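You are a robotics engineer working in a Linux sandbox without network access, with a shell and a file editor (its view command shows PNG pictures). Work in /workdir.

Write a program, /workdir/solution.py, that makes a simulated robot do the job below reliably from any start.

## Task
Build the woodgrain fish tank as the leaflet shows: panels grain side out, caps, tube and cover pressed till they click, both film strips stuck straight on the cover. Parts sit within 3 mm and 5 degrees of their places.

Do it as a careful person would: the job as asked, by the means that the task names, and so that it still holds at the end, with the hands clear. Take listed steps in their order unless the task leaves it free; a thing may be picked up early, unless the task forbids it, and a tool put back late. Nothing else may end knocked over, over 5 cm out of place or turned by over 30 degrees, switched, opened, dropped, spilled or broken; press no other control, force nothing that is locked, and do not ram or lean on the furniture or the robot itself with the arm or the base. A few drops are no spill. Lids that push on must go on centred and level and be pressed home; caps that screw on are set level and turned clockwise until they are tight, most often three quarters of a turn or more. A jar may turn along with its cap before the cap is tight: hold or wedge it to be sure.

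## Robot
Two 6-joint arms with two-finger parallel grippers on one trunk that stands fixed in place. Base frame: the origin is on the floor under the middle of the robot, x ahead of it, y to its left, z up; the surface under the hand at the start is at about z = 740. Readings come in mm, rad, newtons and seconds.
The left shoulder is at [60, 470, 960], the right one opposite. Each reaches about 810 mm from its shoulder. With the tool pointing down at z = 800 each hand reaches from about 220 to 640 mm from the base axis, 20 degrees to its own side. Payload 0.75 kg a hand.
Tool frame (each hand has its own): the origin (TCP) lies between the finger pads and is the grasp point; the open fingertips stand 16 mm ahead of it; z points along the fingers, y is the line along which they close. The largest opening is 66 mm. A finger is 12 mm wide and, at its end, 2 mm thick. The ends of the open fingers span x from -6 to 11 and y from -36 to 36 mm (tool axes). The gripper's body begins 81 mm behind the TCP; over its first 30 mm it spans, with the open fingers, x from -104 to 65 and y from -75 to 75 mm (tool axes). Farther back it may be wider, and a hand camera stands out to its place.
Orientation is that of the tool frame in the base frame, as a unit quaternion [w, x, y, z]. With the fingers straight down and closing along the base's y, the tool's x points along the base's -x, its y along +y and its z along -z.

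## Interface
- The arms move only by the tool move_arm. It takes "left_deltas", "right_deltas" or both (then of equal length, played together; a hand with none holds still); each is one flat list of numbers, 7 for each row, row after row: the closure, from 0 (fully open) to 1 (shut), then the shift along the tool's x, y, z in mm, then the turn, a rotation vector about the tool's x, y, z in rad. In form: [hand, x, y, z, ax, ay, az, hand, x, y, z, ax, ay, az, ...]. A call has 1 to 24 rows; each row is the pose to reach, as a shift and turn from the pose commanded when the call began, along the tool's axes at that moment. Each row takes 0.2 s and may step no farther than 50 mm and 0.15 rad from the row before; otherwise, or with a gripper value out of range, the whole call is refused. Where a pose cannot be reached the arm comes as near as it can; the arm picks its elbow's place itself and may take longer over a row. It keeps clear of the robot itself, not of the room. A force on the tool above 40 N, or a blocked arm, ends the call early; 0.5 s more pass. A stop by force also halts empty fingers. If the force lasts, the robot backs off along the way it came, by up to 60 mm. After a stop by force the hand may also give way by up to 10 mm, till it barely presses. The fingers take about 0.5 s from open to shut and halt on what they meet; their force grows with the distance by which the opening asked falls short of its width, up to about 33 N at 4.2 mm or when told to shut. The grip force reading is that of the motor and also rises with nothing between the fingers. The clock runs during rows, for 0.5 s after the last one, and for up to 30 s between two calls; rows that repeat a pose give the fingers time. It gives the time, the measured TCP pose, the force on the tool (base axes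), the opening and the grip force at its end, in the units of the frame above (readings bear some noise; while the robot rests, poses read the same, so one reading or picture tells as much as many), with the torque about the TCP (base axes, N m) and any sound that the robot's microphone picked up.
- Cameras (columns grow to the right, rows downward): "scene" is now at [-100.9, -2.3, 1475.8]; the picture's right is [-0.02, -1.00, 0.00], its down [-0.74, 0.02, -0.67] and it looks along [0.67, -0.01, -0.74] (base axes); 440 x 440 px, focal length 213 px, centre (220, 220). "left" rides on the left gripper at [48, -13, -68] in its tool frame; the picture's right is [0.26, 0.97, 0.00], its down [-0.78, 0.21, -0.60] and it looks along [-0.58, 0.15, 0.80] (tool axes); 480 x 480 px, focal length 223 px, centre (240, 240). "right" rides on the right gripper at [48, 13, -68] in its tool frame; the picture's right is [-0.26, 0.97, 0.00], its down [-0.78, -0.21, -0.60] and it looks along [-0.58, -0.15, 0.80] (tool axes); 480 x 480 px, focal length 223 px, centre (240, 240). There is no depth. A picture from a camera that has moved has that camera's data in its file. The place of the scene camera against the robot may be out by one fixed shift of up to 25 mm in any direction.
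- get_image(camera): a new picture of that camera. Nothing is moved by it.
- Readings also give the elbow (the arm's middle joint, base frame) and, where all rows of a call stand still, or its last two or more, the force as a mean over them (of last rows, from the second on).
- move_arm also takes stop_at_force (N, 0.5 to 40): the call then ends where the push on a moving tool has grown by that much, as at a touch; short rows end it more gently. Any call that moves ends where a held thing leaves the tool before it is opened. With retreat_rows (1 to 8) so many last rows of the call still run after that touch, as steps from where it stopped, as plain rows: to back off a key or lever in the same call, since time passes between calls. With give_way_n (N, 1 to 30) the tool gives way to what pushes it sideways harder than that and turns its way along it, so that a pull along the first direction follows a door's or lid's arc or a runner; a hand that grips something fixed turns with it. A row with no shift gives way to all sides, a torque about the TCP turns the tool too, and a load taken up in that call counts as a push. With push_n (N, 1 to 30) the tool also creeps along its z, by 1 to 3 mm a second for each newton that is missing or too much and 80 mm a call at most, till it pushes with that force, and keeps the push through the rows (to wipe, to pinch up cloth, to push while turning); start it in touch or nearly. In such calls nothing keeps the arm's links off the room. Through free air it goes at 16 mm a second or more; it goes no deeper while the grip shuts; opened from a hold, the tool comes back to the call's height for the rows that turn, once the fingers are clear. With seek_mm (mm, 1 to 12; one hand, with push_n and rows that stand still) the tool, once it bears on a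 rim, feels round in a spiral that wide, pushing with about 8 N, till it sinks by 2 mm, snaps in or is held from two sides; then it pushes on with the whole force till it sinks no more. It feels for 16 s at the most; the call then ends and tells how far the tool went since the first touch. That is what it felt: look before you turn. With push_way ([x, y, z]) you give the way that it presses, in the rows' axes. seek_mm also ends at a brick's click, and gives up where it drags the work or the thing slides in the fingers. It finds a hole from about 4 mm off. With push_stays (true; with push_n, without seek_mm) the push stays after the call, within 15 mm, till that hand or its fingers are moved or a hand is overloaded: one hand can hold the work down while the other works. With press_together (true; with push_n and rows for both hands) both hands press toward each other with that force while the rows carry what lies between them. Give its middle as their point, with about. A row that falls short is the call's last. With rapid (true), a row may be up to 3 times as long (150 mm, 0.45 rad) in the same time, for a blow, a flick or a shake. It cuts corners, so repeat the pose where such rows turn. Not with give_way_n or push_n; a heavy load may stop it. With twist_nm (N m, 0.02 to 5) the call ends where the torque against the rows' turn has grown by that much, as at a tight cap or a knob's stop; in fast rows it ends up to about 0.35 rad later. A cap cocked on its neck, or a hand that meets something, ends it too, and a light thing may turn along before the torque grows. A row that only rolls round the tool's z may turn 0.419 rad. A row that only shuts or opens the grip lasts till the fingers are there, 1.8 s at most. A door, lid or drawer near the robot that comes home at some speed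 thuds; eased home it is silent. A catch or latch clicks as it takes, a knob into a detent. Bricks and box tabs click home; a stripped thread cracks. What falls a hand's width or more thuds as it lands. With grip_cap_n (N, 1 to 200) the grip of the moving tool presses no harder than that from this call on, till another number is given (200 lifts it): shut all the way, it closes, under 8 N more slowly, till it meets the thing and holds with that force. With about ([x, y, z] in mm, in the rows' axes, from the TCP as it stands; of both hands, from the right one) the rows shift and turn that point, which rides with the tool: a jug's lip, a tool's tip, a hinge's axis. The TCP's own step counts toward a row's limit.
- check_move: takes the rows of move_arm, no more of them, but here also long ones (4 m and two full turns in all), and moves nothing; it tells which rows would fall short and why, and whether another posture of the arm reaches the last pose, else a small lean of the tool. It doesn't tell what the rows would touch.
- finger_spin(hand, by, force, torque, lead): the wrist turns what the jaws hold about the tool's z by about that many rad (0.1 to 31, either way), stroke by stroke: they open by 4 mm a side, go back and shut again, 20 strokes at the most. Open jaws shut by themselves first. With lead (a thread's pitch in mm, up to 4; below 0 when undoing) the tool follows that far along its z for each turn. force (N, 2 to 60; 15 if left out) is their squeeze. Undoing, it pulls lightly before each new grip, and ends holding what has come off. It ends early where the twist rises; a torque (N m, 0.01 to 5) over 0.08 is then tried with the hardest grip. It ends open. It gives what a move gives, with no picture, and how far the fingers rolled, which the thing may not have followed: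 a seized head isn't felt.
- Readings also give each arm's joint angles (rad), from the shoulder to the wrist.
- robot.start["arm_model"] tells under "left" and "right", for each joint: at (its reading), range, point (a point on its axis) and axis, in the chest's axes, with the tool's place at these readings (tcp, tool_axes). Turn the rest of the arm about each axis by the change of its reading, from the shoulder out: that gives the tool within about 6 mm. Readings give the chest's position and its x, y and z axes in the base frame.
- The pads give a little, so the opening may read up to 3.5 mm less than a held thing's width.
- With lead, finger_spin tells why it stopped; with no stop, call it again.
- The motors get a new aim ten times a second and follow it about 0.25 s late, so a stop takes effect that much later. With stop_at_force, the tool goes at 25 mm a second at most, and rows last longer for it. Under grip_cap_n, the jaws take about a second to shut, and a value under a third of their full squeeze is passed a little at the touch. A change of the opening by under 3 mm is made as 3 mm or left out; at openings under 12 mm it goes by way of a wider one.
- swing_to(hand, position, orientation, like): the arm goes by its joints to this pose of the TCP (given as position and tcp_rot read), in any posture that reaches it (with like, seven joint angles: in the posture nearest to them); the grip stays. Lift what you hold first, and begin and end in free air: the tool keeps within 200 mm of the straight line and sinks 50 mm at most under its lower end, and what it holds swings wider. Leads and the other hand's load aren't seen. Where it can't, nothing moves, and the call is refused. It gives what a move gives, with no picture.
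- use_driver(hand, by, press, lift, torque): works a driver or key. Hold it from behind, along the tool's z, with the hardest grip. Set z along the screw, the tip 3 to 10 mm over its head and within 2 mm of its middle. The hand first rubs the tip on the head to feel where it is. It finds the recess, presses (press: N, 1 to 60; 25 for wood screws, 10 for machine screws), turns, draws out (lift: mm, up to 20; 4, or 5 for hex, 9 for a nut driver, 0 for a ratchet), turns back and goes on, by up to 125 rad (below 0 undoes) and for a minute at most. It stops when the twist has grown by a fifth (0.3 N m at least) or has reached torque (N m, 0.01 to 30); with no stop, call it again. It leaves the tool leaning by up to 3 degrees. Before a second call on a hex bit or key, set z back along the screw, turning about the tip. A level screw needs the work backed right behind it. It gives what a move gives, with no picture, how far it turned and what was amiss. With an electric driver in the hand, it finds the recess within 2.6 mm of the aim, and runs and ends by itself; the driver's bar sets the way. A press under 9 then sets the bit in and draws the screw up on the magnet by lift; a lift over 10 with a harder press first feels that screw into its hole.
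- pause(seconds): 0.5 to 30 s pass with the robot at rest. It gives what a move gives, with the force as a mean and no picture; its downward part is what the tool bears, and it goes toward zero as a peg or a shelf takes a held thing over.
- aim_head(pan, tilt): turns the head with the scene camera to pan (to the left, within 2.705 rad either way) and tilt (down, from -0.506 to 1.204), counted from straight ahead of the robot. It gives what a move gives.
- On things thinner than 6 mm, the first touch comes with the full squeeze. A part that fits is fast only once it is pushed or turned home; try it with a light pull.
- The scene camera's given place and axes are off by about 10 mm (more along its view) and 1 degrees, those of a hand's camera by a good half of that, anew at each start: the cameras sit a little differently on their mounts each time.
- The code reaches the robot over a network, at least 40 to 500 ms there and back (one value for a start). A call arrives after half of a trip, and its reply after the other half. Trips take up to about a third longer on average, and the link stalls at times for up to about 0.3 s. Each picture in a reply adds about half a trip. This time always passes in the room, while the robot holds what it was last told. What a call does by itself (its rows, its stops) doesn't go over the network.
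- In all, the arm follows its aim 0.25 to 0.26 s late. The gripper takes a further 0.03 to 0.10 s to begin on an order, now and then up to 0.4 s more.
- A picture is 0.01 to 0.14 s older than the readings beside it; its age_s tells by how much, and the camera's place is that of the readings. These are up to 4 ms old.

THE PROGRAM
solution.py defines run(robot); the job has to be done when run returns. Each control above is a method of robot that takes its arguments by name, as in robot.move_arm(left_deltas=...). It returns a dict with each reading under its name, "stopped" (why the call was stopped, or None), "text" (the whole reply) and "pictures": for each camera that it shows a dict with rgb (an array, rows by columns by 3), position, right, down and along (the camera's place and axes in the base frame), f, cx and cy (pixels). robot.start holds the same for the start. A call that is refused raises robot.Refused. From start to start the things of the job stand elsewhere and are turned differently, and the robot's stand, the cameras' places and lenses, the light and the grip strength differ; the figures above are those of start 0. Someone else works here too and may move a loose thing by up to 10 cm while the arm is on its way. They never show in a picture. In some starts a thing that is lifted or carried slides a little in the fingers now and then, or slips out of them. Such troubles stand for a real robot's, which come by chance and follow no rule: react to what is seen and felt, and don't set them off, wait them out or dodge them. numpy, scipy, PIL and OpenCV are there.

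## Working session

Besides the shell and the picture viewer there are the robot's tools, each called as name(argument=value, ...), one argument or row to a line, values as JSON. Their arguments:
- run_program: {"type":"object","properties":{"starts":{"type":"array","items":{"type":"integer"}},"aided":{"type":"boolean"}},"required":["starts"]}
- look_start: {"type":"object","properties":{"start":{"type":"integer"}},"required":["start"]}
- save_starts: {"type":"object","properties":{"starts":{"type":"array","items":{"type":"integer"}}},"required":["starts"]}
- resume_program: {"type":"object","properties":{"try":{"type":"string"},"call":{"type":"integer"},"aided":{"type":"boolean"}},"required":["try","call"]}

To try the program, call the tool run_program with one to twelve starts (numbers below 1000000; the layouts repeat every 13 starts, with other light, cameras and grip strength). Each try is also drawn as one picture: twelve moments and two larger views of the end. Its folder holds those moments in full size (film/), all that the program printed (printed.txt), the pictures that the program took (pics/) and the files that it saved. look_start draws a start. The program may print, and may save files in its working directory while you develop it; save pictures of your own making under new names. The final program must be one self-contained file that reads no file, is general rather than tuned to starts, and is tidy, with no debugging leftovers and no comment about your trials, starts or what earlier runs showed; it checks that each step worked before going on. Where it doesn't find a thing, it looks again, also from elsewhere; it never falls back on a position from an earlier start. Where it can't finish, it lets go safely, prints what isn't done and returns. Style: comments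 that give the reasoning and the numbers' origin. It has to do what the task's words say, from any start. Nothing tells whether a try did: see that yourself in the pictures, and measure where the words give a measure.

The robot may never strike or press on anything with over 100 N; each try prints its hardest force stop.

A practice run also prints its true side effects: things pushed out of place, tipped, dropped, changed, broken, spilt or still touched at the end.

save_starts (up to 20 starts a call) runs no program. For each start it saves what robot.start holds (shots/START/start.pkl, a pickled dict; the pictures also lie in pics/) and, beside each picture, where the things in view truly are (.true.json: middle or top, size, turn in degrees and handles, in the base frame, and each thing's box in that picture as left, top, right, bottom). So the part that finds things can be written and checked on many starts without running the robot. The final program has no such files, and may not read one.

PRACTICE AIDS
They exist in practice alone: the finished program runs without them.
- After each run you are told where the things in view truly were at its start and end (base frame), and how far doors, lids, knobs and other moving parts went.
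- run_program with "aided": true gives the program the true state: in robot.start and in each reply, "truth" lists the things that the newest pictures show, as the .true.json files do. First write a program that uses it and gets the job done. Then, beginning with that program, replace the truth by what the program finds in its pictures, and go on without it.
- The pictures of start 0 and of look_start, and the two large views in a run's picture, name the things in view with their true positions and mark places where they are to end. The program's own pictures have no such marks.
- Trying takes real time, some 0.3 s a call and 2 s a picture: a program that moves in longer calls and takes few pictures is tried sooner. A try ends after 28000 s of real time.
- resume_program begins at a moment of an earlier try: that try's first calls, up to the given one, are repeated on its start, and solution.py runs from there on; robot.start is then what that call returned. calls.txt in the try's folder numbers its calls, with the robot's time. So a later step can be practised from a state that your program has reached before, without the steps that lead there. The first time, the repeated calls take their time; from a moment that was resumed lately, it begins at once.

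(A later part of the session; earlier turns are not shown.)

```bash
cd /workdir; cat src/40_arm.py; cat src/50_find.py
```

```text
# ----------------------------------------------------------------------------
# Moving the arms. Paths are lists of true joint angles; the errors of the
# readings and the joints' friction are added on the way to the command.
# ----------------------------------------------------------------------------

class Trouble(Exception):
    """A step went wrong in a way that a new look and a new plan may mend."""


def require(condition, complaint):
    if not condition:
        raise Trouble(complaint)


class Friction:
    """A joint stops short of its command by a bias (its load) plus half its dead band,
    signed by the way it came. A filter per joint learns both as the arm moves."""

    # Command less reading, in rad, for a stretched arm; the shoulder's shrinks with its load.
    TYPICAL = np.array([[0, 2.5], [-25, 21], [-5, 4], [0, 2], [-2.5, 2], [0, 2]]) * 1e-3
    SCATTER = 0.0025

    def __init__(self):
        self.state = self.TYPICAL.copy()
        self.drift = np.array([np.diag([0.002, 0.08 * half]) ** 2 for half in self.TYPICAL[:, 1]])
        self.cov = 9 * self.drift

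    @staticmethod
    def load(q):
        lever = UPPER_ARM[2] * np.sin(q[1]) + UPPER_ARM[0] * np.cos(q[1]) + FOREARM * np.sin(q[1] + q[2])
        return np.array([1, 0.25 + lever / 700, 1, 1, 1, 1])

    def lag(self, q, way=0):
        return (self.state[:, 0] + way * self.state[:, 1]) * self.load(q)

    def learn(self, q, lag, way, travel):
        self.cov += self.drift * min(travel + 0.03, 1.0)
        for j in np.flatnonzero(way):
            h = np.array([1, way[j]]) * self.load(q)[j]
            gain = self.cov[j] @ h / (h @ self.cov[j] @ h + self.SCATTER ** 2)
            self.state[j] += gain * (lag[j] - h @ self.state[j])
            self.cov[j] -= np.outer(gain, h @ self.cov[j])


OPEN, ROW_TIME = 66.0, 0.2
# The joints' ranges less a margin, cut short where the elbow or the wrist would come straight.
LIMITS = np.array([[-1.0, 2.0], [-1.0, 1.2], [0.45, 2.7], [-2.9, 2.9], [0.25, 2.12], [-2.97, 2.97]])
STIFFNESS = np.array([100, 350, 350, 60, 115, 30])  # N m / rad: read torque against command less reading
PARK = np.array([-0.35, -0.3, 1.9, 0, 1.54, 0])  # high up at the side, out of the scene camera's way


@functools.lru_cache(None)
def hand_points(side, opening):
    """Points all over a hand, and the room that each needs: none at the fingertips, 6 mm at the palm."""
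    # Behind its pad a finger looks set back, but it bumps into things as if it were flat.
    fingers = [skin(finger_shape(sign)[:2], 4) * [1, depth, 1] + [0, sign * opening / 2, 0] for sign in (1, -1) for depth in (0, 1)]
    roots = [skin(finger_shape(sign)[2:], 10) + [0, sign * opening / 2, 0] for sign in (1, -1)]
    points = np.vstack([*fingers, *roots, skin(palm_shape(side), 13)])
    points = points[np.unique(points // 2, axis=0, return_index=True)[1]]
    return points, np.minimum(0.08 * (14 - points[:, 2]), 6)


class Arm:
    def __init__(self, world, side):
        self.side, self.tool, self.friction = side, Tool(world, side), Friction()
        # The mount as the task gives it: 15 degrees round the tool, leaning in by 36.7 degrees.
        mount = turn(2, -15 * DEG * SIDE[side]) @ shift(49.2, 0, -68) @ turn(1, -36.7 * DEG) @ turn(2, 90 * DEG)
        self.camera = Node(world, side, self.tool, mount)
        self.camera.doubt([4, 4, 5, 0.5, 0.5, 0.5])
        self.fingers = [Fixture(world, "finger", self.tool, pieces=finger_shape(sign)) for sign in (1, -1)]
        self.limbs = [*self.fingers, Fixture(world, "palm", self.tool, pieces=palm_shape(side)),
                      Fixture(world, "forearm", self.tool, pieces=forearm_shape())]
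        self.aim, self.opening, self.width, self.force = None, OPEN, OPEN, np.zeros(3)
        self.held = self.grasp = None
        self.adrift = True  # the commanded pose, from which rows count, isn't known exactly

    def limb_frames(self, angles, opening):
        forearm = shift(z=-HAND) @ turn(2, SIDE[self.side] * angles[5]) @ turn(1, -angles[4])
        return [shift(y=opening / 2), shift(y=-opening / 2), np.eye(4), forearm]

    def stand(self, joints, width):
        self.tool.moved_to(joints)
        self.width = width
        for limb, frame in zip(self.limbs, self.limb_frames(joints, width)):
            limb.local = frame

    def read(self, reply):
        self.stand(read_joints(self.side, reply), reply[self.side + "_width"])
        self.force = np.array(reply[self.side + "_force"])

    def feels(self, grasp):
        """Whether the shut fingers stand at the grasp's width; the pads give by up to 3.5 mm."""
        return max(grasp.width - 4.5, 0.3) < self.width < grasp.width + 2.5

    def pieces(self, angles, opening):
        pose = self.pose_at(angles)
        return [(piece, pose @ frame) for limb, frame in zip(self.limbs, self.limb_frames(angles, opening))
                for piece in limb.pieces]

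    def cloud(self, angles, opening):
        """The hand and forearm as points with margins, in the tool's frame."""
        points, margins = hand_points(self.side, round(opening))
        bone = apply(self.limb_frames(angles, opening)[3], np.outer(np.linspace(0, -FOREARM, 8), EZ))
        return np.vstack([points, bone]), np.r_[margins, np.full(len(bone), 50)]

    def strain(self, angles):
        """Grows as a joint nears its limit, and is infinite beyond."""
        readings = angles - self.tool.local[:6]
        room = np.minimum(readings - LIMITS[:, 0], LIMITS[:, 1] - readings)
        return np.where((room > 0).all(-1), 2 * np.exp(-room / 0.12).sum(-1), np.inf)

    def eased(self, angles):
        return np.clip(angles, *(LIMITS + [0.05, -0.05]).T + self.tool.local[:6])

    def solve(self, pose):
        return inverse(self.side, inv(self.tool.origin) @ pose)

    def pose_at(self, angles):
        return self.tool.origin @ forward(self.side, angles)

    def line(self, *goals, steps=0):
        """The path of straight moves through these poses, each in so many steps or as many as it needs."""
        poses = []
        for start, goal in zip((self.tool.pose, *goals), goals):
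            way = untwist(inv(start) @ goal)
            count = steps or int(max(np.linalg.norm(way[:3]) / 8, np.linalg.norm(way[3:]) / 0.08)) + 1
            poses += [start @ twist(way * (i + 1) / count) for i in range(count)]
        return list(self.solve(np.array(poses)))

    def reading_for(self, angles):
        return angles - self.tool.basis(angles - self.tool.local[:6]) @ self.tool.local

    def pushing(self, pose, force):
        """The command that bends the joints' springs so far that the hand, held at the pose, exerts the force."""
        q = self.reading_for(self.solve(pose))
        torques = force @ jacobian(self.side, q, apply(forward(self.side, q), TIP))[:3] / 1000
        return q + self.friction.lag(q, np.clip(torques / 0.2, -1, 1)) + torques / STIFFNESS

    def rows(self, commands):
        origin = inv(forward(self.side, self.aim))
        return [float(value) for q in commands
                for value in (1 - self.opening / OPEN, *untwist(origin @ forward(self.side, q)))]


def strides(side, path):
    """The length of each step of a path. A radian of the hand's turn, or of any joint's,
    counts as 340 mm, as the limits for a row (50 mm, 0.15 rad) have it."""
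    poses = [forward(side, q) for q in path]
    steps = np.array([untwist(inv(a) @ b) for a, b in zip(poses, poses[1:])])
    turns = np.maximum(np.linalg.norm(steps[:, 3:], axis=1), np.abs(np.diff(path, axis=0)).max(1))
    return np.maximum(np.linalg.norm(steps[:, :3], axis=1), 340 * turns) + 1e-6


def resample(path, places, ticks):
    return np.stack([np.interp(ticks, places, column) for column in path.T], 1)


class Rig:
    """The robot's two arms."""

    def __init__(self, robot, world):
        self.robot, self.clicks = robot, 0
        self.arms = self.left, self.right = [Arm(world, side) for side in SIDE]
        self.take(robot.start)

    def other(self, arm):
        return self.right if arm is self.left else self.left

    def take(self, reply):
        for arm in self.arms:
            arm.read(reply)
        self.clicks += bool(re.search("heard:.*(snap|click)", reply["text"]))
        return reply

    def swing(self, arm, angles):
        """The one move to an absolute pose; after it the commanded pose is known."""
        pose = forward(arm.side, angles)
        self.take(self.robot.swing_to(hand=arm.side, position=pose[:3, 3].tolist(),
                                      orientation=np.roll(Rotation.from_matrix(pose[:3, :3]).as_quat(), 1).tolist(),
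                                      like=np.insert(angles, 2, 0).tolist()))
        arm.aim, arm.adrift = angles, False

    def command(self, tracks, **options):
        """Plays equally long lists of commanded joint angles, with rows put in where a step
        is too long for one. Tells whether they ran to their end."""
        tracks = {arm: np.array([arm.aim, *track]) for arm, track in tracks.items()}
        splits = np.max([strides(arm.side, track) for arm, track in tracks.items()], 0) // 47 + 1
        ticks = np.concatenate([i + np.arange(1, n + 1) / n for i, n in enumerate(splits)])
        for first in range(0, len(ticks), 24):
            batch = {arm: resample(track, np.arange(len(track)), ticks[first:first + 24]) for arm, track in tracks.items()}
            rows = {arm.side + "_deltas": arm.rows(track) for arm, track in batch.items()}
            reply = self.take(self.robot.move_arm(**rows, **options))
            cut_short = reply["stopped"] or "out of reach" in reply["text"]
            for arm, track in batch.items():
                arm.aim, arm.adrift = (arm.tool.joints, True) if cut_short else (track[-1], arm.adrift)
            if cut_short:
                return False
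        return True

    def follow(self, paths, speed=210.0, free=True, **options):
        """Moves arms along their paths, point by point together (mm/s). `free` says that they touch nothing.

        The last command is held for two rows while the joints catch up, and then put in the
        middle of the dead band, where they stay put instead of creeping on."""
        paths = {arm: np.array([arm.tool.angles, *path]) for arm, path in paths.items()}
        places = np.r_[0, np.cumsum(np.max([strides(arm.side, path) for arm, path in paths.items()], 0))]
        count = int(places[-1] / (ROW_TIME * speed)) + 1
        tracks, wanted = {}, {}
        for arm, path in paths.items():
            angles = resample(path, places, np.linspace(0, places[-1], count + 1))
            wanted[arm] = np.array([arm.reading_for(q) for q in angles])
            ways = np.clip(np.diff(wanted[arm], axis=0) * count / 0.001, -1, 1)
            track = [q + arm.friction.lag(q, way) for q, way in zip(wanted[arm][1:], ways)]
            tracks[arm] = track + [track[-1]] * 2 + [wanted[arm][-1] + arm.friction.lag(wanted[arm][-1])]
        done = self.command(tracks, **options)
        if done and free:
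            for arm, q in wanted.items():
                way = np.sign(q[-1] - q[-2]) * (np.abs(q[-1] - q[-2]) * count > Friction.SCATTER)
                arm.friction.learn(q[-1], tracks[arm][-2] - arm.tool.joints, way, np.abs(q[-1] - q[0]).max())
        return done

    def grip(self, openings, **options):
        if any(arm.opening != opening for arm, opening in openings.items()):
            for arm, opening in openings.items():
                arm.opening = opening
            self.command({arm: [arm.aim] * 4 for arm in openings}, **options)


# ----------------------------------------------------------------------------
# Finding things anew, by colour. This gives a pose to a few millimetres, near
# enough for the edges to take over.
# ----------------------------------------------------------------------------

CAST, GLARE = 0.4, 0.06  # how far a hue may be shifted by a camera's colour cast, and by the light's angle


def likeness(tones, colour, slack=0.0):
    """From 0 to 1. Shade and glare change a surface's brightness by a factor of about 1.6."""
    miss = tones - TONES[colour]
    return np.exp(-0.5 * ((miss[..., 0] / 0.5) ** 2 + (miss[..., 1:] ** 2).sum(-1) / (SPREADS[colour] + slack) ** 2))


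def find_board(bench, view):
    """The board is the green rectangle of its size on the table (z = 740 by the task)."""
    cell, height = 5.0, 740 - TABLE
    x, y = np.meshgrid(np.arange(100, 900, cell), np.arange(-750, 750, cell), indexing="ij")
    size = np.rint(2 * BOARD / cell).astype(int)

    def within(values, more):
        return ndimage.uniform_filter(values, size + more) * np.prod(size + more)

    options = []
    for yaw in np.arange(-15, 16, 1.5) * DEG:
        frame = shift(500, 0, height) @ turn(2, yaw) @ shift(-500)
        tones = tone(view.colours(view.pixels(apply(inv(view.camera.pose) @ frame, np.stack([x, y, 0 * x], -1)))))
        green = likeness(tones, COLOUR["board"], CAST) - likeness(tones, COLOUR["table"], CAST)
        # The rim counts most: the middle is covered with things, and the table shows all round.
        score = 2 * within(green, 0) - 0.8 * within(green, -12) - within(green, 10)
        best = np.unravel_index(score.argmax(), score.shape)
        options.append((score[best], frame @ shift(x[best], y[best])))
    bench.board.put(None, max(options, key=lambda option: option[0])[1], [30, 30, 4, 0.2, 0.2, 2])


class Sight:
    """A view kept for later, pinned to the board, with what the known things should show in it."""

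    STEP = 2

    def __init__(self, bench, view):
        self.view = copy.copy(view)
        self.view.camera = next(bench.viewpoints)
        self.view.camera.put(view.camera, np.eye(4), np.zeros(6))
        self.view.camera.hand_to(bench.board)
        self.view.hands = [(piece, inv(view.camera.pose) @ body.pose)
                           for body in bench.solids() if body.hand for piece in body.pieces]
        self.grid = np.stack(np.meshgrid(*[np.arange(0.0, view.size, self.STEP)] * 2), -1)
        self.predict(bench)
        tones = tone(view.colours(self.grid))
        plain = np.isfinite(self.depth) & np.isin(self.colour, [COLOUR["board"], COLOUR["table"]])
        self.tones = tones - np.median((tones - TONES[self.colour])[plain], 0)

    def predict(self, bench):
        self.eye = self.view.camera.local  # copied, as the filter gives that viewpoint to a later sight
        self.depth, self.colour = np.full(self.grid.shape[:2], np.inf), np.zeros(self.grid.shape[:2], int)
        self.draw(self.view.hands)
        for body in bench.solids():
            if not body.hand:
                self.add(body)

    def add(self, body):
        self.draw([(piece, inv(self.view.camera.pose) @ body.pose) for piece in body.pieces])

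    def draw(self, placed):
        depth, colour = (a.reshape(self.depth.shape) for a in cast(self.view, placed, self.grid.reshape(-1, 2)))
        self.depth, self.colour = np.minimum(depth, self.depth), np.where(depth < self.depth, colour, self.colour)

    def votes(self, colours):
        """Per pixel: 1 for one of these colours that no known thing accounts for, -0.5 for any other."""
        match = np.max([likeness(self.tones, colour, GLARE) for colour in colours], 0)
        known = np.maximum(likeness(self.tones, self.colour, GLARE), likeness(self.tones, COLOUR["table"], GLARE))
        return np.where(match > 0.08, match > 2 * known, -0.5)

    def gather(self, votes, points, radius):
        """The votes for points (in the board's frame) on a thing of that radius. Hidden points
        get none, and a thing that would be under 24 pixels across gets fewer."""
        points = apply(inv(self.eye), points)
        pixels, depth = self.view.pixels(points), np.maximum(points[..., 2], 1)
        u, v = np.moveaxis(np.clip(np.rint(pixels / self.STEP), 0, len(votes) - 1).astype(int), -1, 0)
        weight = np.minimum(radius * self.view.f / depth / 12, 1) ** 3
        return votes[v, u] * weight * (self.view.inside(pixels) & (self.depth[v, u] > depth - 6))


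def settle(part, pose):
    """A large thing that reaches over the board's edge tips till it lies as low as it can."""
    if part.small:
        return pose
    x, y, z = apply(pose, part.skin).T
    levers = np.stack([np.ones_like(x), y - pose[1, 3], pose[0, 3] - x], 1)
    rise, about_x, about_y = linprog([1, 0, 0], -levers, z - ground(x, y), bounds=[span(-TABLE), span(0.15), span(0.15)]).x
    return shift(*pose[:3, 3]) @ twist([0, 0, rise, about_x, about_y, 0]) @ shift(*-pose[:3, 3]) @ pose


class Poll:
    """The votes of all sights on where a part's surface is. Clutter of its colour, like the leaflet's
    foot, was already there when all parts were accounted for; the sights of that time vote against it."""

    def __init__(self, part, sights):
        shown = {body: [piece for piece in body.pieces if not piece.glass] for body in part.group}
        colours = {colour for pieces in shown.values() for piece in pieces for colour in piece.colours.flat} - {COLOUR["unknown"], COLOUR["chrome"]}
        earlier = [] if part.small else part.world.complete_sights
        self.part, self.votes = part, {sight: sight.votes(colours) for sight in sights}
        self.clutter = {sight: np.maximum(sight.votes(colours), 0) * len(sights) / len(earlier) for sight in earlier}
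        self.points = np.vstack([apply(inv(part.pose) @ body.pose, skin(pieces, max(part.radius / 12, 3)))
                                 for body, pieces in shown.items()])
        if part.small:  # its outline is blurred into what lies round it, so only its core counts
            self.points = part.middle + 0.65 * (self.points - part.middle)

    def count(self, ballots, places):
        return sum(sight.gather(votes, places, self.part.radius) for sight, votes in ballots.items())

    def at(self, places):
        return self.count(self.votes, places) - self.count(self.clutter, places)

    def finds_clutter(self, pose):
        now, before = (np.mean(self.count(ballots, apply(pose, self.points))) for ballots in (self.votes, self.clutter))
        return before > 0.4 * max(now, 1)


def likely_poses(poll, last=None):
    """The poses at rest in which the part's surface gathers most votes: for each of the best few places,
    a list of the ways in which it may lie there. It seldom gets over 10 cm from where it last was."""
    part, points = poll.part, poll.points
    cell = float(np.clip(part.radius / 30, 3, 10))
    x, y = np.meshgrid(np.arange(-190, 430, cell), np.arange(-600, 520, cell), indexing="ij")
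    floor = part.world.floor(x, y) if part.small else ground(x, y)

    @functools.lru_cache(None)
    def layer(level):
        return poll.at(np.stack([x, y, floor + level * cell], -1)).astype(np.float32)

    rim = int(1.5 * part.radius / cell) + 2
    totals = np.zeros((len(part.rests), *np.add(x.shape, 2 * rim)), np.float32)
    for rest, total in zip(part.rests, totals):
        for i, j, level in np.rint(apply(rest, points) / cell).astype(int):
            total[rim - i:rim - i + x.shape[0], rim - j:rim - j + x.shape[1]] += layer(level)
    totals = totals[:, rim:-rim, rim:-rim] / len(points)
    best = totals.max(0) - (0 if last is None else np.maximum(np.hypot(x - last[0], y - last[1]) / 100 - 1, 0) / 2)
    for _ in range(4):
        near = np.hypot(x - x.flat[best.argmax()], y - y.flat[best.argmax()]) < 10 + part.radius / 2
        places, scores = np.stack([x[near], y[near], floor[near]], 1), totals[:, near]
        poses = []
        for k in np.argsort(-scores.max(1)):
            pose = shift(*places[scores[k].argmax()]) @ part.rests[k]
            if scores[k].max() > scores.max() - 0.6 and all(np.trace(pose[:3, :3].T @ other[:3, :3]) < 2.6 for other in poses):
                poses.append(pose)
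        yield [settle(part, pose) for pose in poses[:9]]
        best[near] = -np.inf


def tumbled_poses(poll, pose):
    """The likeliest poses near this one for a long part that has fallen on or against something. For each
    way in which it may have rolled, a cloud of guesses is drawn ever tighter round those with most votes."""
    part, options = poll.part, []
    place = shift(*apply(pose, part.middle)) @ turn(2, np.arctan2(-pose[0, 1], pose[1, 1]))
    for end, roll in itertools.product((0, 180), range(0, 360, 15)):
        rolled = turn(2, end * DEG) @ turn(1, roll * DEG) @ shift(*-part.middle)
        points, best = apply(rolled, poll.points[::2]), np.array([[0, 0, 8, 0, 0, 0]] * 10)
        for reach in np.geomspace(15, 1.5, 6):
            jitter = part.world.random.normal(size=(150, 6)) * reach * [1, 1, 0.7, 0.5 * DEG, 0, 0.5 * DEG]
            guesses = np.vstack([best, np.tile(best, (15, 1)) + jitter])
            scores = poll.at(np.array([apply(place @ twist(guess), points) for guess in guesses])).mean(1)
            best = guesses[np.argsort(-scores)[:10]]
        options.append((scores.max(), place @ twist(best.mean(0)) @ rolled))
    return [pose for _, pose in sorted(options, key=lambda option: -option[0])[:12]]


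def fallen_pose(part):
    """Where the part would be if it had dropped straight down from where it last was, as back into its holder."""
    room, pose = Room(standing(part.world, part)), part.pose
    fall = next((z for z in range(0, 400, 2) if not room.admits(shift(z=-z) @ pose, part.skin, -1.5)), 2) - 2
    return inv(part.world.board.pose) @ shift(z=-fall) @ pose


def tally(supports):
    """The share of found edge points among several supports, and their number."""
    shares, counts = np.array([(0, 0), *supports], float).T
    return shares @ counts / max(counts.sum(), 1), counts.sum()


def try_poses(poll, poses):
    """Fits the part's edges from each pose. If the sights bear the best one out, gives the
    evidence for it, the share of its edges that they show, and the filter's state with it."""
    part, results = poll.part, []
    bench, group, saved = part.world, part.group, part.world.save()
    part.mark(True)
    sigmas = [3, 3, 0.7, 0.5, 0.5, 20] if part.small else [5, 5, 3, 2.5, 2.5, 4]
    for pose in poses:
        bench.restore(saved)
        part.put(bench.board, pose, sigmas, inv(pose) @ shift(*apply(pose, part.middle)))
        views = sorted((sight.view for sight in poll.votes), key=lambda view: -len(bench.marks(view, group).owner))
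        for view in views[:4]:
            bench.fit(view, group)
        # Only edges that fit to half a pixel tell similar poses apart; in doubt, a thing rather stands than lies.
        (close, _), (share, count) = (tally(support for view in views[:4] for support in bench.support(view, group, within).values())
                                      for within in (0.55, 1.2))
        results.append((close + 0.05 * pose[2, 2], share, count, bench.save(), views[4:]))
    close, share, count, fitted, unused = max(results, key=lambda result: result[0])
    bench.restore(fitted)
    # The leaflet's pictures can pass for a part, but nothing lies under it.
    leaflet = Room([(piece, shift(z=-20) @ bench.leaflet.pose) for piece in bench.leaflet.pieces])
    result = None
    if share > 0.72 and count > 12 and leaflet.admits(part.pose, part.skin, -5) and not poll.finds_clutter(part.local):
        for view in unused:
            bench.fit(view, group)
        result = (close - 0.5) * np.sqrt(count), share, bench.save()
    bench.restore(saved)
    part.mark(False)
    return result


def candidates(poll):
    """Lists of poses to try: under where the part last was, wherever its colour shows, and tumbled about there."""
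    part = poll.part
    known = not np.allclose(part.local, np.eye(4))
    firsts = [fallen_pose(part)] if known and not part.small else []
    yield from ([pose] for pose in firsts)
    for poses in likely_poses(poll, apply(inv(part.world.board.pose) @ part.pose, part.middle) if known else None):
        firsts.append(poses[0])
        yield poses
    yield from (tumbled_poses(poll, pose) for pose in firsts[:3] if known and not part.small)


def find(part, sights):
    """Takes the pose with most evidence, or the first that leaves no doubt."""
    bench, poll, results = part.world, Poll(part, sights), []
    if part is bench.leaflet:
        # It only has to be kept clear of; its colour places it well enough for that.
        part.put(bench.board, next(likely_poses(poll))[0], np.zeros(6))
        results.append((1, 1, bench.save()))
    else:
        for result in filter(None, (try_poses(poll, poses) for poses in candidates(poll))):
            results.append(result)
            if result[1] > 0.9:
                break
    part.mark(bool(results))
    if results:
        bench.restore(max(results, key=lambda result: result[0])[2])
        for sight, body in itertools.product(sights, part.group):
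            sight.add(body)
```

```bash
cd /workdir; cat src/45_bench.py; cat src/80_job.py
```

```text
# ----------------------------------------------------------------------------
# The kit: how each part can lie and be gripped, and where it belongs.
# ----------------------------------------------------------------------------

# The tool's pose on the part, the width gripped, the opening to come with, and a penalty. Where there is
# little to hold on to, the hand sinks by some mm more before it shuts, till the fingertips are on the board.
Grasp = collections.namedtuple("Grasp", "pose width opening penalty sink", defaults=[0])

TILTS = np.arange(-60, 61, 7.5) * DEG
# The corners of a fingertip, and the middle of the pad behind it.
TIP_CORNERS, TIP = np.array([[-0.4, 0, 13.5], [9.9, 0, 13.5]]), np.array([4.6, 0, 8])
PALMS = skin(palm_shape("left") + palm_shape("right"), 8)


def pinches(point, closing, width, play, penalty=0.0, down=-EZ, sink=0):
    """Grasps at every tilt about the closing line and with the hand either way round.
    The pads lie over the point, and the fingertips reach just as far down as it."""
    grasps = []
    for sign, tilt in itertools.product((1, -1), TILTS):
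        pose = np.eye(4)
        pose[:3, :3] = np.column_stack([np.cross(sign * closing, down), sign * closing, down])
        pose = pose @ turn(1, tilt)
        reach = ((TIP_CORNERS - TIP) @ pose[:3, :3].T @ down).max()
        pose[:3, 3] = point - reach * down - pose[:3, :3] @ TIP
        grasps.append(Grasp(pose, width, min(width + 2 * play, OPEN), penalty + 0.6 * tilt ** 2, sink))
    return grasps


def turned(rest, first, last, step=5):
    return [turn(2, yaw * DEG) @ rest for yaw in range(first, last, step)]


ANY_WAY, EITHER_END = turned(np.eye(4), 0, 360), turned(np.eye(4), -90, 90)


class Part(Node):
    """A loose thing. `rests` are the poses in which it can lie on a flat top; lifted by `rise`,
    it is clear of its holder or seat, and an empty hand is clear of it. `presses` are the ways
    to bear on its top. One that doesn't stand would fall over or roll if it were set down."""

    def __init__(self, world, name, pieces, rests, grasps=(), presses=(), rise=45.0, stands=True):
        super().__init__(world, name, world.board, pieces=pieces)
        self.rests, self.presses, self.rise, self.stands = rests, presses, rise, stands
        # A hand that leans far over would touch the part with its palm or its camera.
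        body = Room([(piece, np.eye(4)) for piece in pieces])
        self.grasps = [grasp for grasp in grasps if body.admits(grasp.pose, PALMS, 5)]
        corners = np.vstack([piece.points for piece in pieces])
        self.middle, self.radius = (corners.min(0) + corners.max(0)) / 2, np.linalg.norm(np.ptp(corners, axis=0)) / 2
        self.small, self.skin = self.radius < 50, skin(pieces, max(self.radius / 25, 3))
        self.found = self.sought = self.inspected = False
        self.balked = 0  # how often it wouldn't go home since it was last gripped

    @property
    def group(self):
        """The part and all that is built on it."""
        return [part for part in self.world.parts if part.rides_on(self)]

    def mark(self, found):
        for part in self.group:
            part.found, part.sought = found, False

    def tire_of(self, used):
        """Makes a grasp and its likes dearer, so that a second try doesn't fail as the first did."""
        self.grasps, self.presses = (
            [g._replace(penalty=g.penalty + (np.abs((g.pose - used.pose) * [60, 60, 60, 1]).max() < 10)) for g in grasps]
            for grasps in (self.grasps, self.presses))

    def unsettle(self, mm):
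        """It may have slid by about so much: between the pads, or on what it stands on."""
        if self.hand:
            self.doubt(mm * np.array([1, 0.1, 1, 0.2, 2, 0.2]), inv(self.local) @ shift(*TIP))
        else:
            self.doubt(mm * np.array([1, 1, 0.1, 0.05, 0.05, 0.5]), inv(self.pose) @ shift(*self.pose[:3, 3]))


def make_panel(world, length):
    # By its faces anywhere along the top; one that lies flat, across its edges.
    places = np.arange(-90, 91, 15.0)
    places = places[np.abs(places) < length / 2 - 10]
    grasps = [g for y in places for g in pinches([0, y, 21], EX, 4, 6, (y / 60) ** 2)]
    grasps += [g for y in places for s in (-1, 1) for g in pinches([-s, y, 20], EZ, 40, 5, 3, s * EX, sink=4.5)]
    rests = [rest for s in (-1, 1) for rest in turned(shift(z=2) @ turn(1, s * np.pi / 2) @ shift(z=-20), -90, 90)]
    name = "long panel" if length > 150 else "short panel"
    return Part(world, name, panel_shape(length), rests, grasps, rise=62, stands=False)


def make_cap(world):
    ways = [turn(2, a)[:3, 0] for a in np.arange(0, 180, 15) * DEG]
    grasps = [g for closing in ways for g in pinches([0, 0, 3.5], closing, 15, 5)]
    # Where room is short, it is taken higher up and with less play.
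    grasps += [g for closing in ways for g in pinches([0, 0, 6.5], closing, 15, 3, 1.5)]
    # One that lies on its side, with its x down, is taken by its sides, so near its top that the
    # fingertips don't stick out under it once it is upright; or else from end to end.
    for down, closing in (turn(2, roll * DEG)[:3, :2].T for roll in (0, -20, 20)):
        grasps += pinches((5.5 - 8 * abs(down[1])) * down + 10.5 * EZ, closing, 15, 3, 0.5 + abs(down[1]), down)
    grasps += pinches([5, 0, 9.6], EZ, 19, 5, 2, EX)
    rests = [np.eye(4), *turned(shift(-9, 0, 7.6) @ turn(1, np.pi / 2), 0, 360, 45)]
    # Fingertips 6 mm apart straddle the dome's top; wider apart, they would cock the cap. Their ends have to be level.
    presses = [Grasp(shift(z=12) @ pose @ shift(*-6.6 * EZ - TIP_CORNERS.mean(0)), 0, 6, (lean / 20) ** 2)
               for lean in range(-24, 25, 8) for pose in turned(turn(0, np.pi + lean * DEG), 0, 360, 20)]
    return Part(world, "cap", cap_shape(), rests, grasps, presses)


def make_tube(world):
    # Its seat is at the end of the arms' reach, so the hand may also lean round it toward the robot.
    grasps = [g for lean in (0, 15) for closing, _, up in [turn(1, -lean * DEG)[:3, :3].T] for y in range(-30, 31, 15)
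              for g in pinches(y * EY - (5.5 - lean / 15) * up, closing, 15, 6, (y / 30) ** 2 + lean / 40, -up)]
    return Part(world, "tube", tube_shape(), turned(shift(z=8), -90, 90), grasps, pinches([0, 0, 6.5], EX, 0, 4.5), stands=False)


SIGHTS = 14  # the filter keeps track of where so many past pictures were taken from


class Bench(World):
    """The green board and all that stands on or round it."""

    def __init__(self):
        super().__init__()
        self.board = Node(self, "board", pieces=board_shape())
        self.viewpoints = itertools.cycle([Node(self, "viewpoint") for _ in range(SIGHTS)])
        self.complete_sights = []  # those of the first search that found all parts
        self.platform = Fixture(self, "platform", pieces=platform_shape())
        self.table = Fixture(self, "table", self.board, pieces=table_shape())
        self.rack = Fixture(self, "rack", self.board, shift(-68, 280), rack_shape())
        self.block = Fixture(self, "block", self.board, shift(-107.5, 0), block_shape())
        self.rest = Fixture(self, "rest", self.board, shift(-110, -300), rest_shape())

        self.plinth = Part(self, "plinth", plinth_shape(), EITHER_END, [
            g for x, y in POSTS for closing in (EX, EY)
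            for g in pinches([x, y, 26] - 3 * np.sign([x, y, 0]) * closing, closing, 18, 8)])
        self.panels = [make_panel(self, length) for length in (121, 121, 201, 201)]
        self.caps = [make_cap(self) for _ in POSTS]
        self.tank = Part(self, "tank", tank_shape(), EITHER_END,
                         [g for x in span(58.5) for g in pinches([x, 0, 94], EX, 3, 9)], rise=75)
        self.hood = Part(self, "hood", hood_shape(), ANY_WAY,
                         pinches([HANDLE, 0, 12], EX, 12, 7) + pinches([HANDLE, 0, 12], EY, 44, 8, 1.0))
        self.tube = make_tube(self)
        self.cover = Part(self, "cover", cover_shape(), ANY_WAY,
                          [g for y in range(-45, 46, 15) for g in pinches([0, y, 1.5], EX, 56, 5, (y / 30) ** 2, sink=3)],
                          [g for pose in turned(np.eye(4), 0, 180, 45) for g in pinches([4, 0, 30], pose[:3, 0], 0, 4.5)])
        self.strips = [Part(self, "film strip", strip_shape(DROOP), turned(shift(z=24.5), -90, 90)) for _ in range(2)]
        self.leaflet = Part(self, "leaflet", leaflet_shape(), turned(np.eye(4), -40, 41))
        # Of things of one colour the larger comes first, as the smaller would fit into its outline.
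        self.parts = [self.leaflet, self.plinth, self.hood, self.cover, self.tank,
                      *self.panels[::-1], *self.strips, self.tube, *self.caps]

        # What lies in a holder is first expected there; the panels lean 5 degrees in their slots.
        homes = [(panel, self.rack, shift(x, 0, 8) @ turn(1, -5 * DEG), [1, 2, 0.3, 0.1, 2, 0.3])
                 for panel, x in zip(self.panels, RACK_SLOTS)]
        homes += [(strip, self.block, shift(x, 0, 24.5), [1, 1, 0.5, 0.1, 0.1, 0.5])
                  for strip, x in zip(self.strips, span(27.5))]
        homes += [(self.tube, self.rest, shift(z=19), [1, 0.7, 0.5, 0.1, 0, 0.3])]
        for part, holder, local, sigmas in homes:
            part.put(holder, local, sigmas)
            part.found = True

    def bodies(self):
        return [self.board] + [part for part in self.parts if part.found]

    def floor(self, x, y):
        """The height of the broad top or post, if any, on which a small thing would come to lie."""
        height, plinth_tops = ground(x, y), [(self.plinth, which) for which in (0, 1, 7, 13, 19)]
        for body, which in ((self.rack, 0), (self.block, 0), *plinth_tops, (self.hood, 1)):
            if body.found:
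                slab, frame = body.pieces[which], inv(self.board.pose) @ body.pose
                low, high = slab.points.min(0), slab.points.max(0)
                places = apply(inv(frame), np.stack([x, y, height], -1))
                over = ((places > low) & (places < high))[..., :2].all(-1)
                height = np.where(over, height + high[2] - places[..., 2], height)
        return height


def ground(x, y):
    """The height of the board, or of the table beside it."""
    return np.where((np.abs(x) < BOARD[0]) & (np.abs(y) < BOARD[1]), 0.0, TABLE)


# ----------------------------------------------------------------------------
# The job
# ----------------------------------------------------------------------------

class Worker(Finisher):
    def prepare(self):
        """Puts the plinth where the hands can do all that is left. If there is no such place, each step finds its own."""
        self.take_stock(*self.bench.parts)
        require(self.bench.plinth.found, "the plinth isn't in sight")
        station = self.best_station(self.efforts_ahead)
        if station is not None:
            self.shift_plinth(station)
        return True

    def retire(self, arm):
        """Sets down what the hand still holds, and takes it out of the way."""
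        if arm.held:
            self.put_aside(arm)
        self.stand_aside(arm)
        return True


def run(robot):
    worker = Worker(robot)
    todo = [("finding the kit", worker.get_bearings), ("the plinth", worker.prepare)]
    for name, parts, seat in steps(worker.bench):
        if worker.bench.tank in parts:  # once that is in, only the round caps are left to drag the plinth by
            todo.append(("making room for the film", worker.prepare))
        todo.append((name, worker.advance, parts, seat))
    todo += [(f"{doing} the film strip on the {name}", step, place) for name, place in FILM_PLACES.items()
             for doing, step in (("laying", worker.lay_film), ("pressing", worker.press_film))]
    try:
        while todo:
            worker.persist(*todo[0][1:])
            del todo[0]
        print("The fish tank is built.")
    except Trouble as trouble:
        print(f"Gave up: {trouble}. Not done: {', '.join(name for name, *_ in todo)}.")
    for arm in worker.rig.arms:
        try:
            worker.persist(worker.retire, arm)
        except Trouble as trouble:
            print(f"The {arm.side} hand isn't put away: {trouble}.")
```

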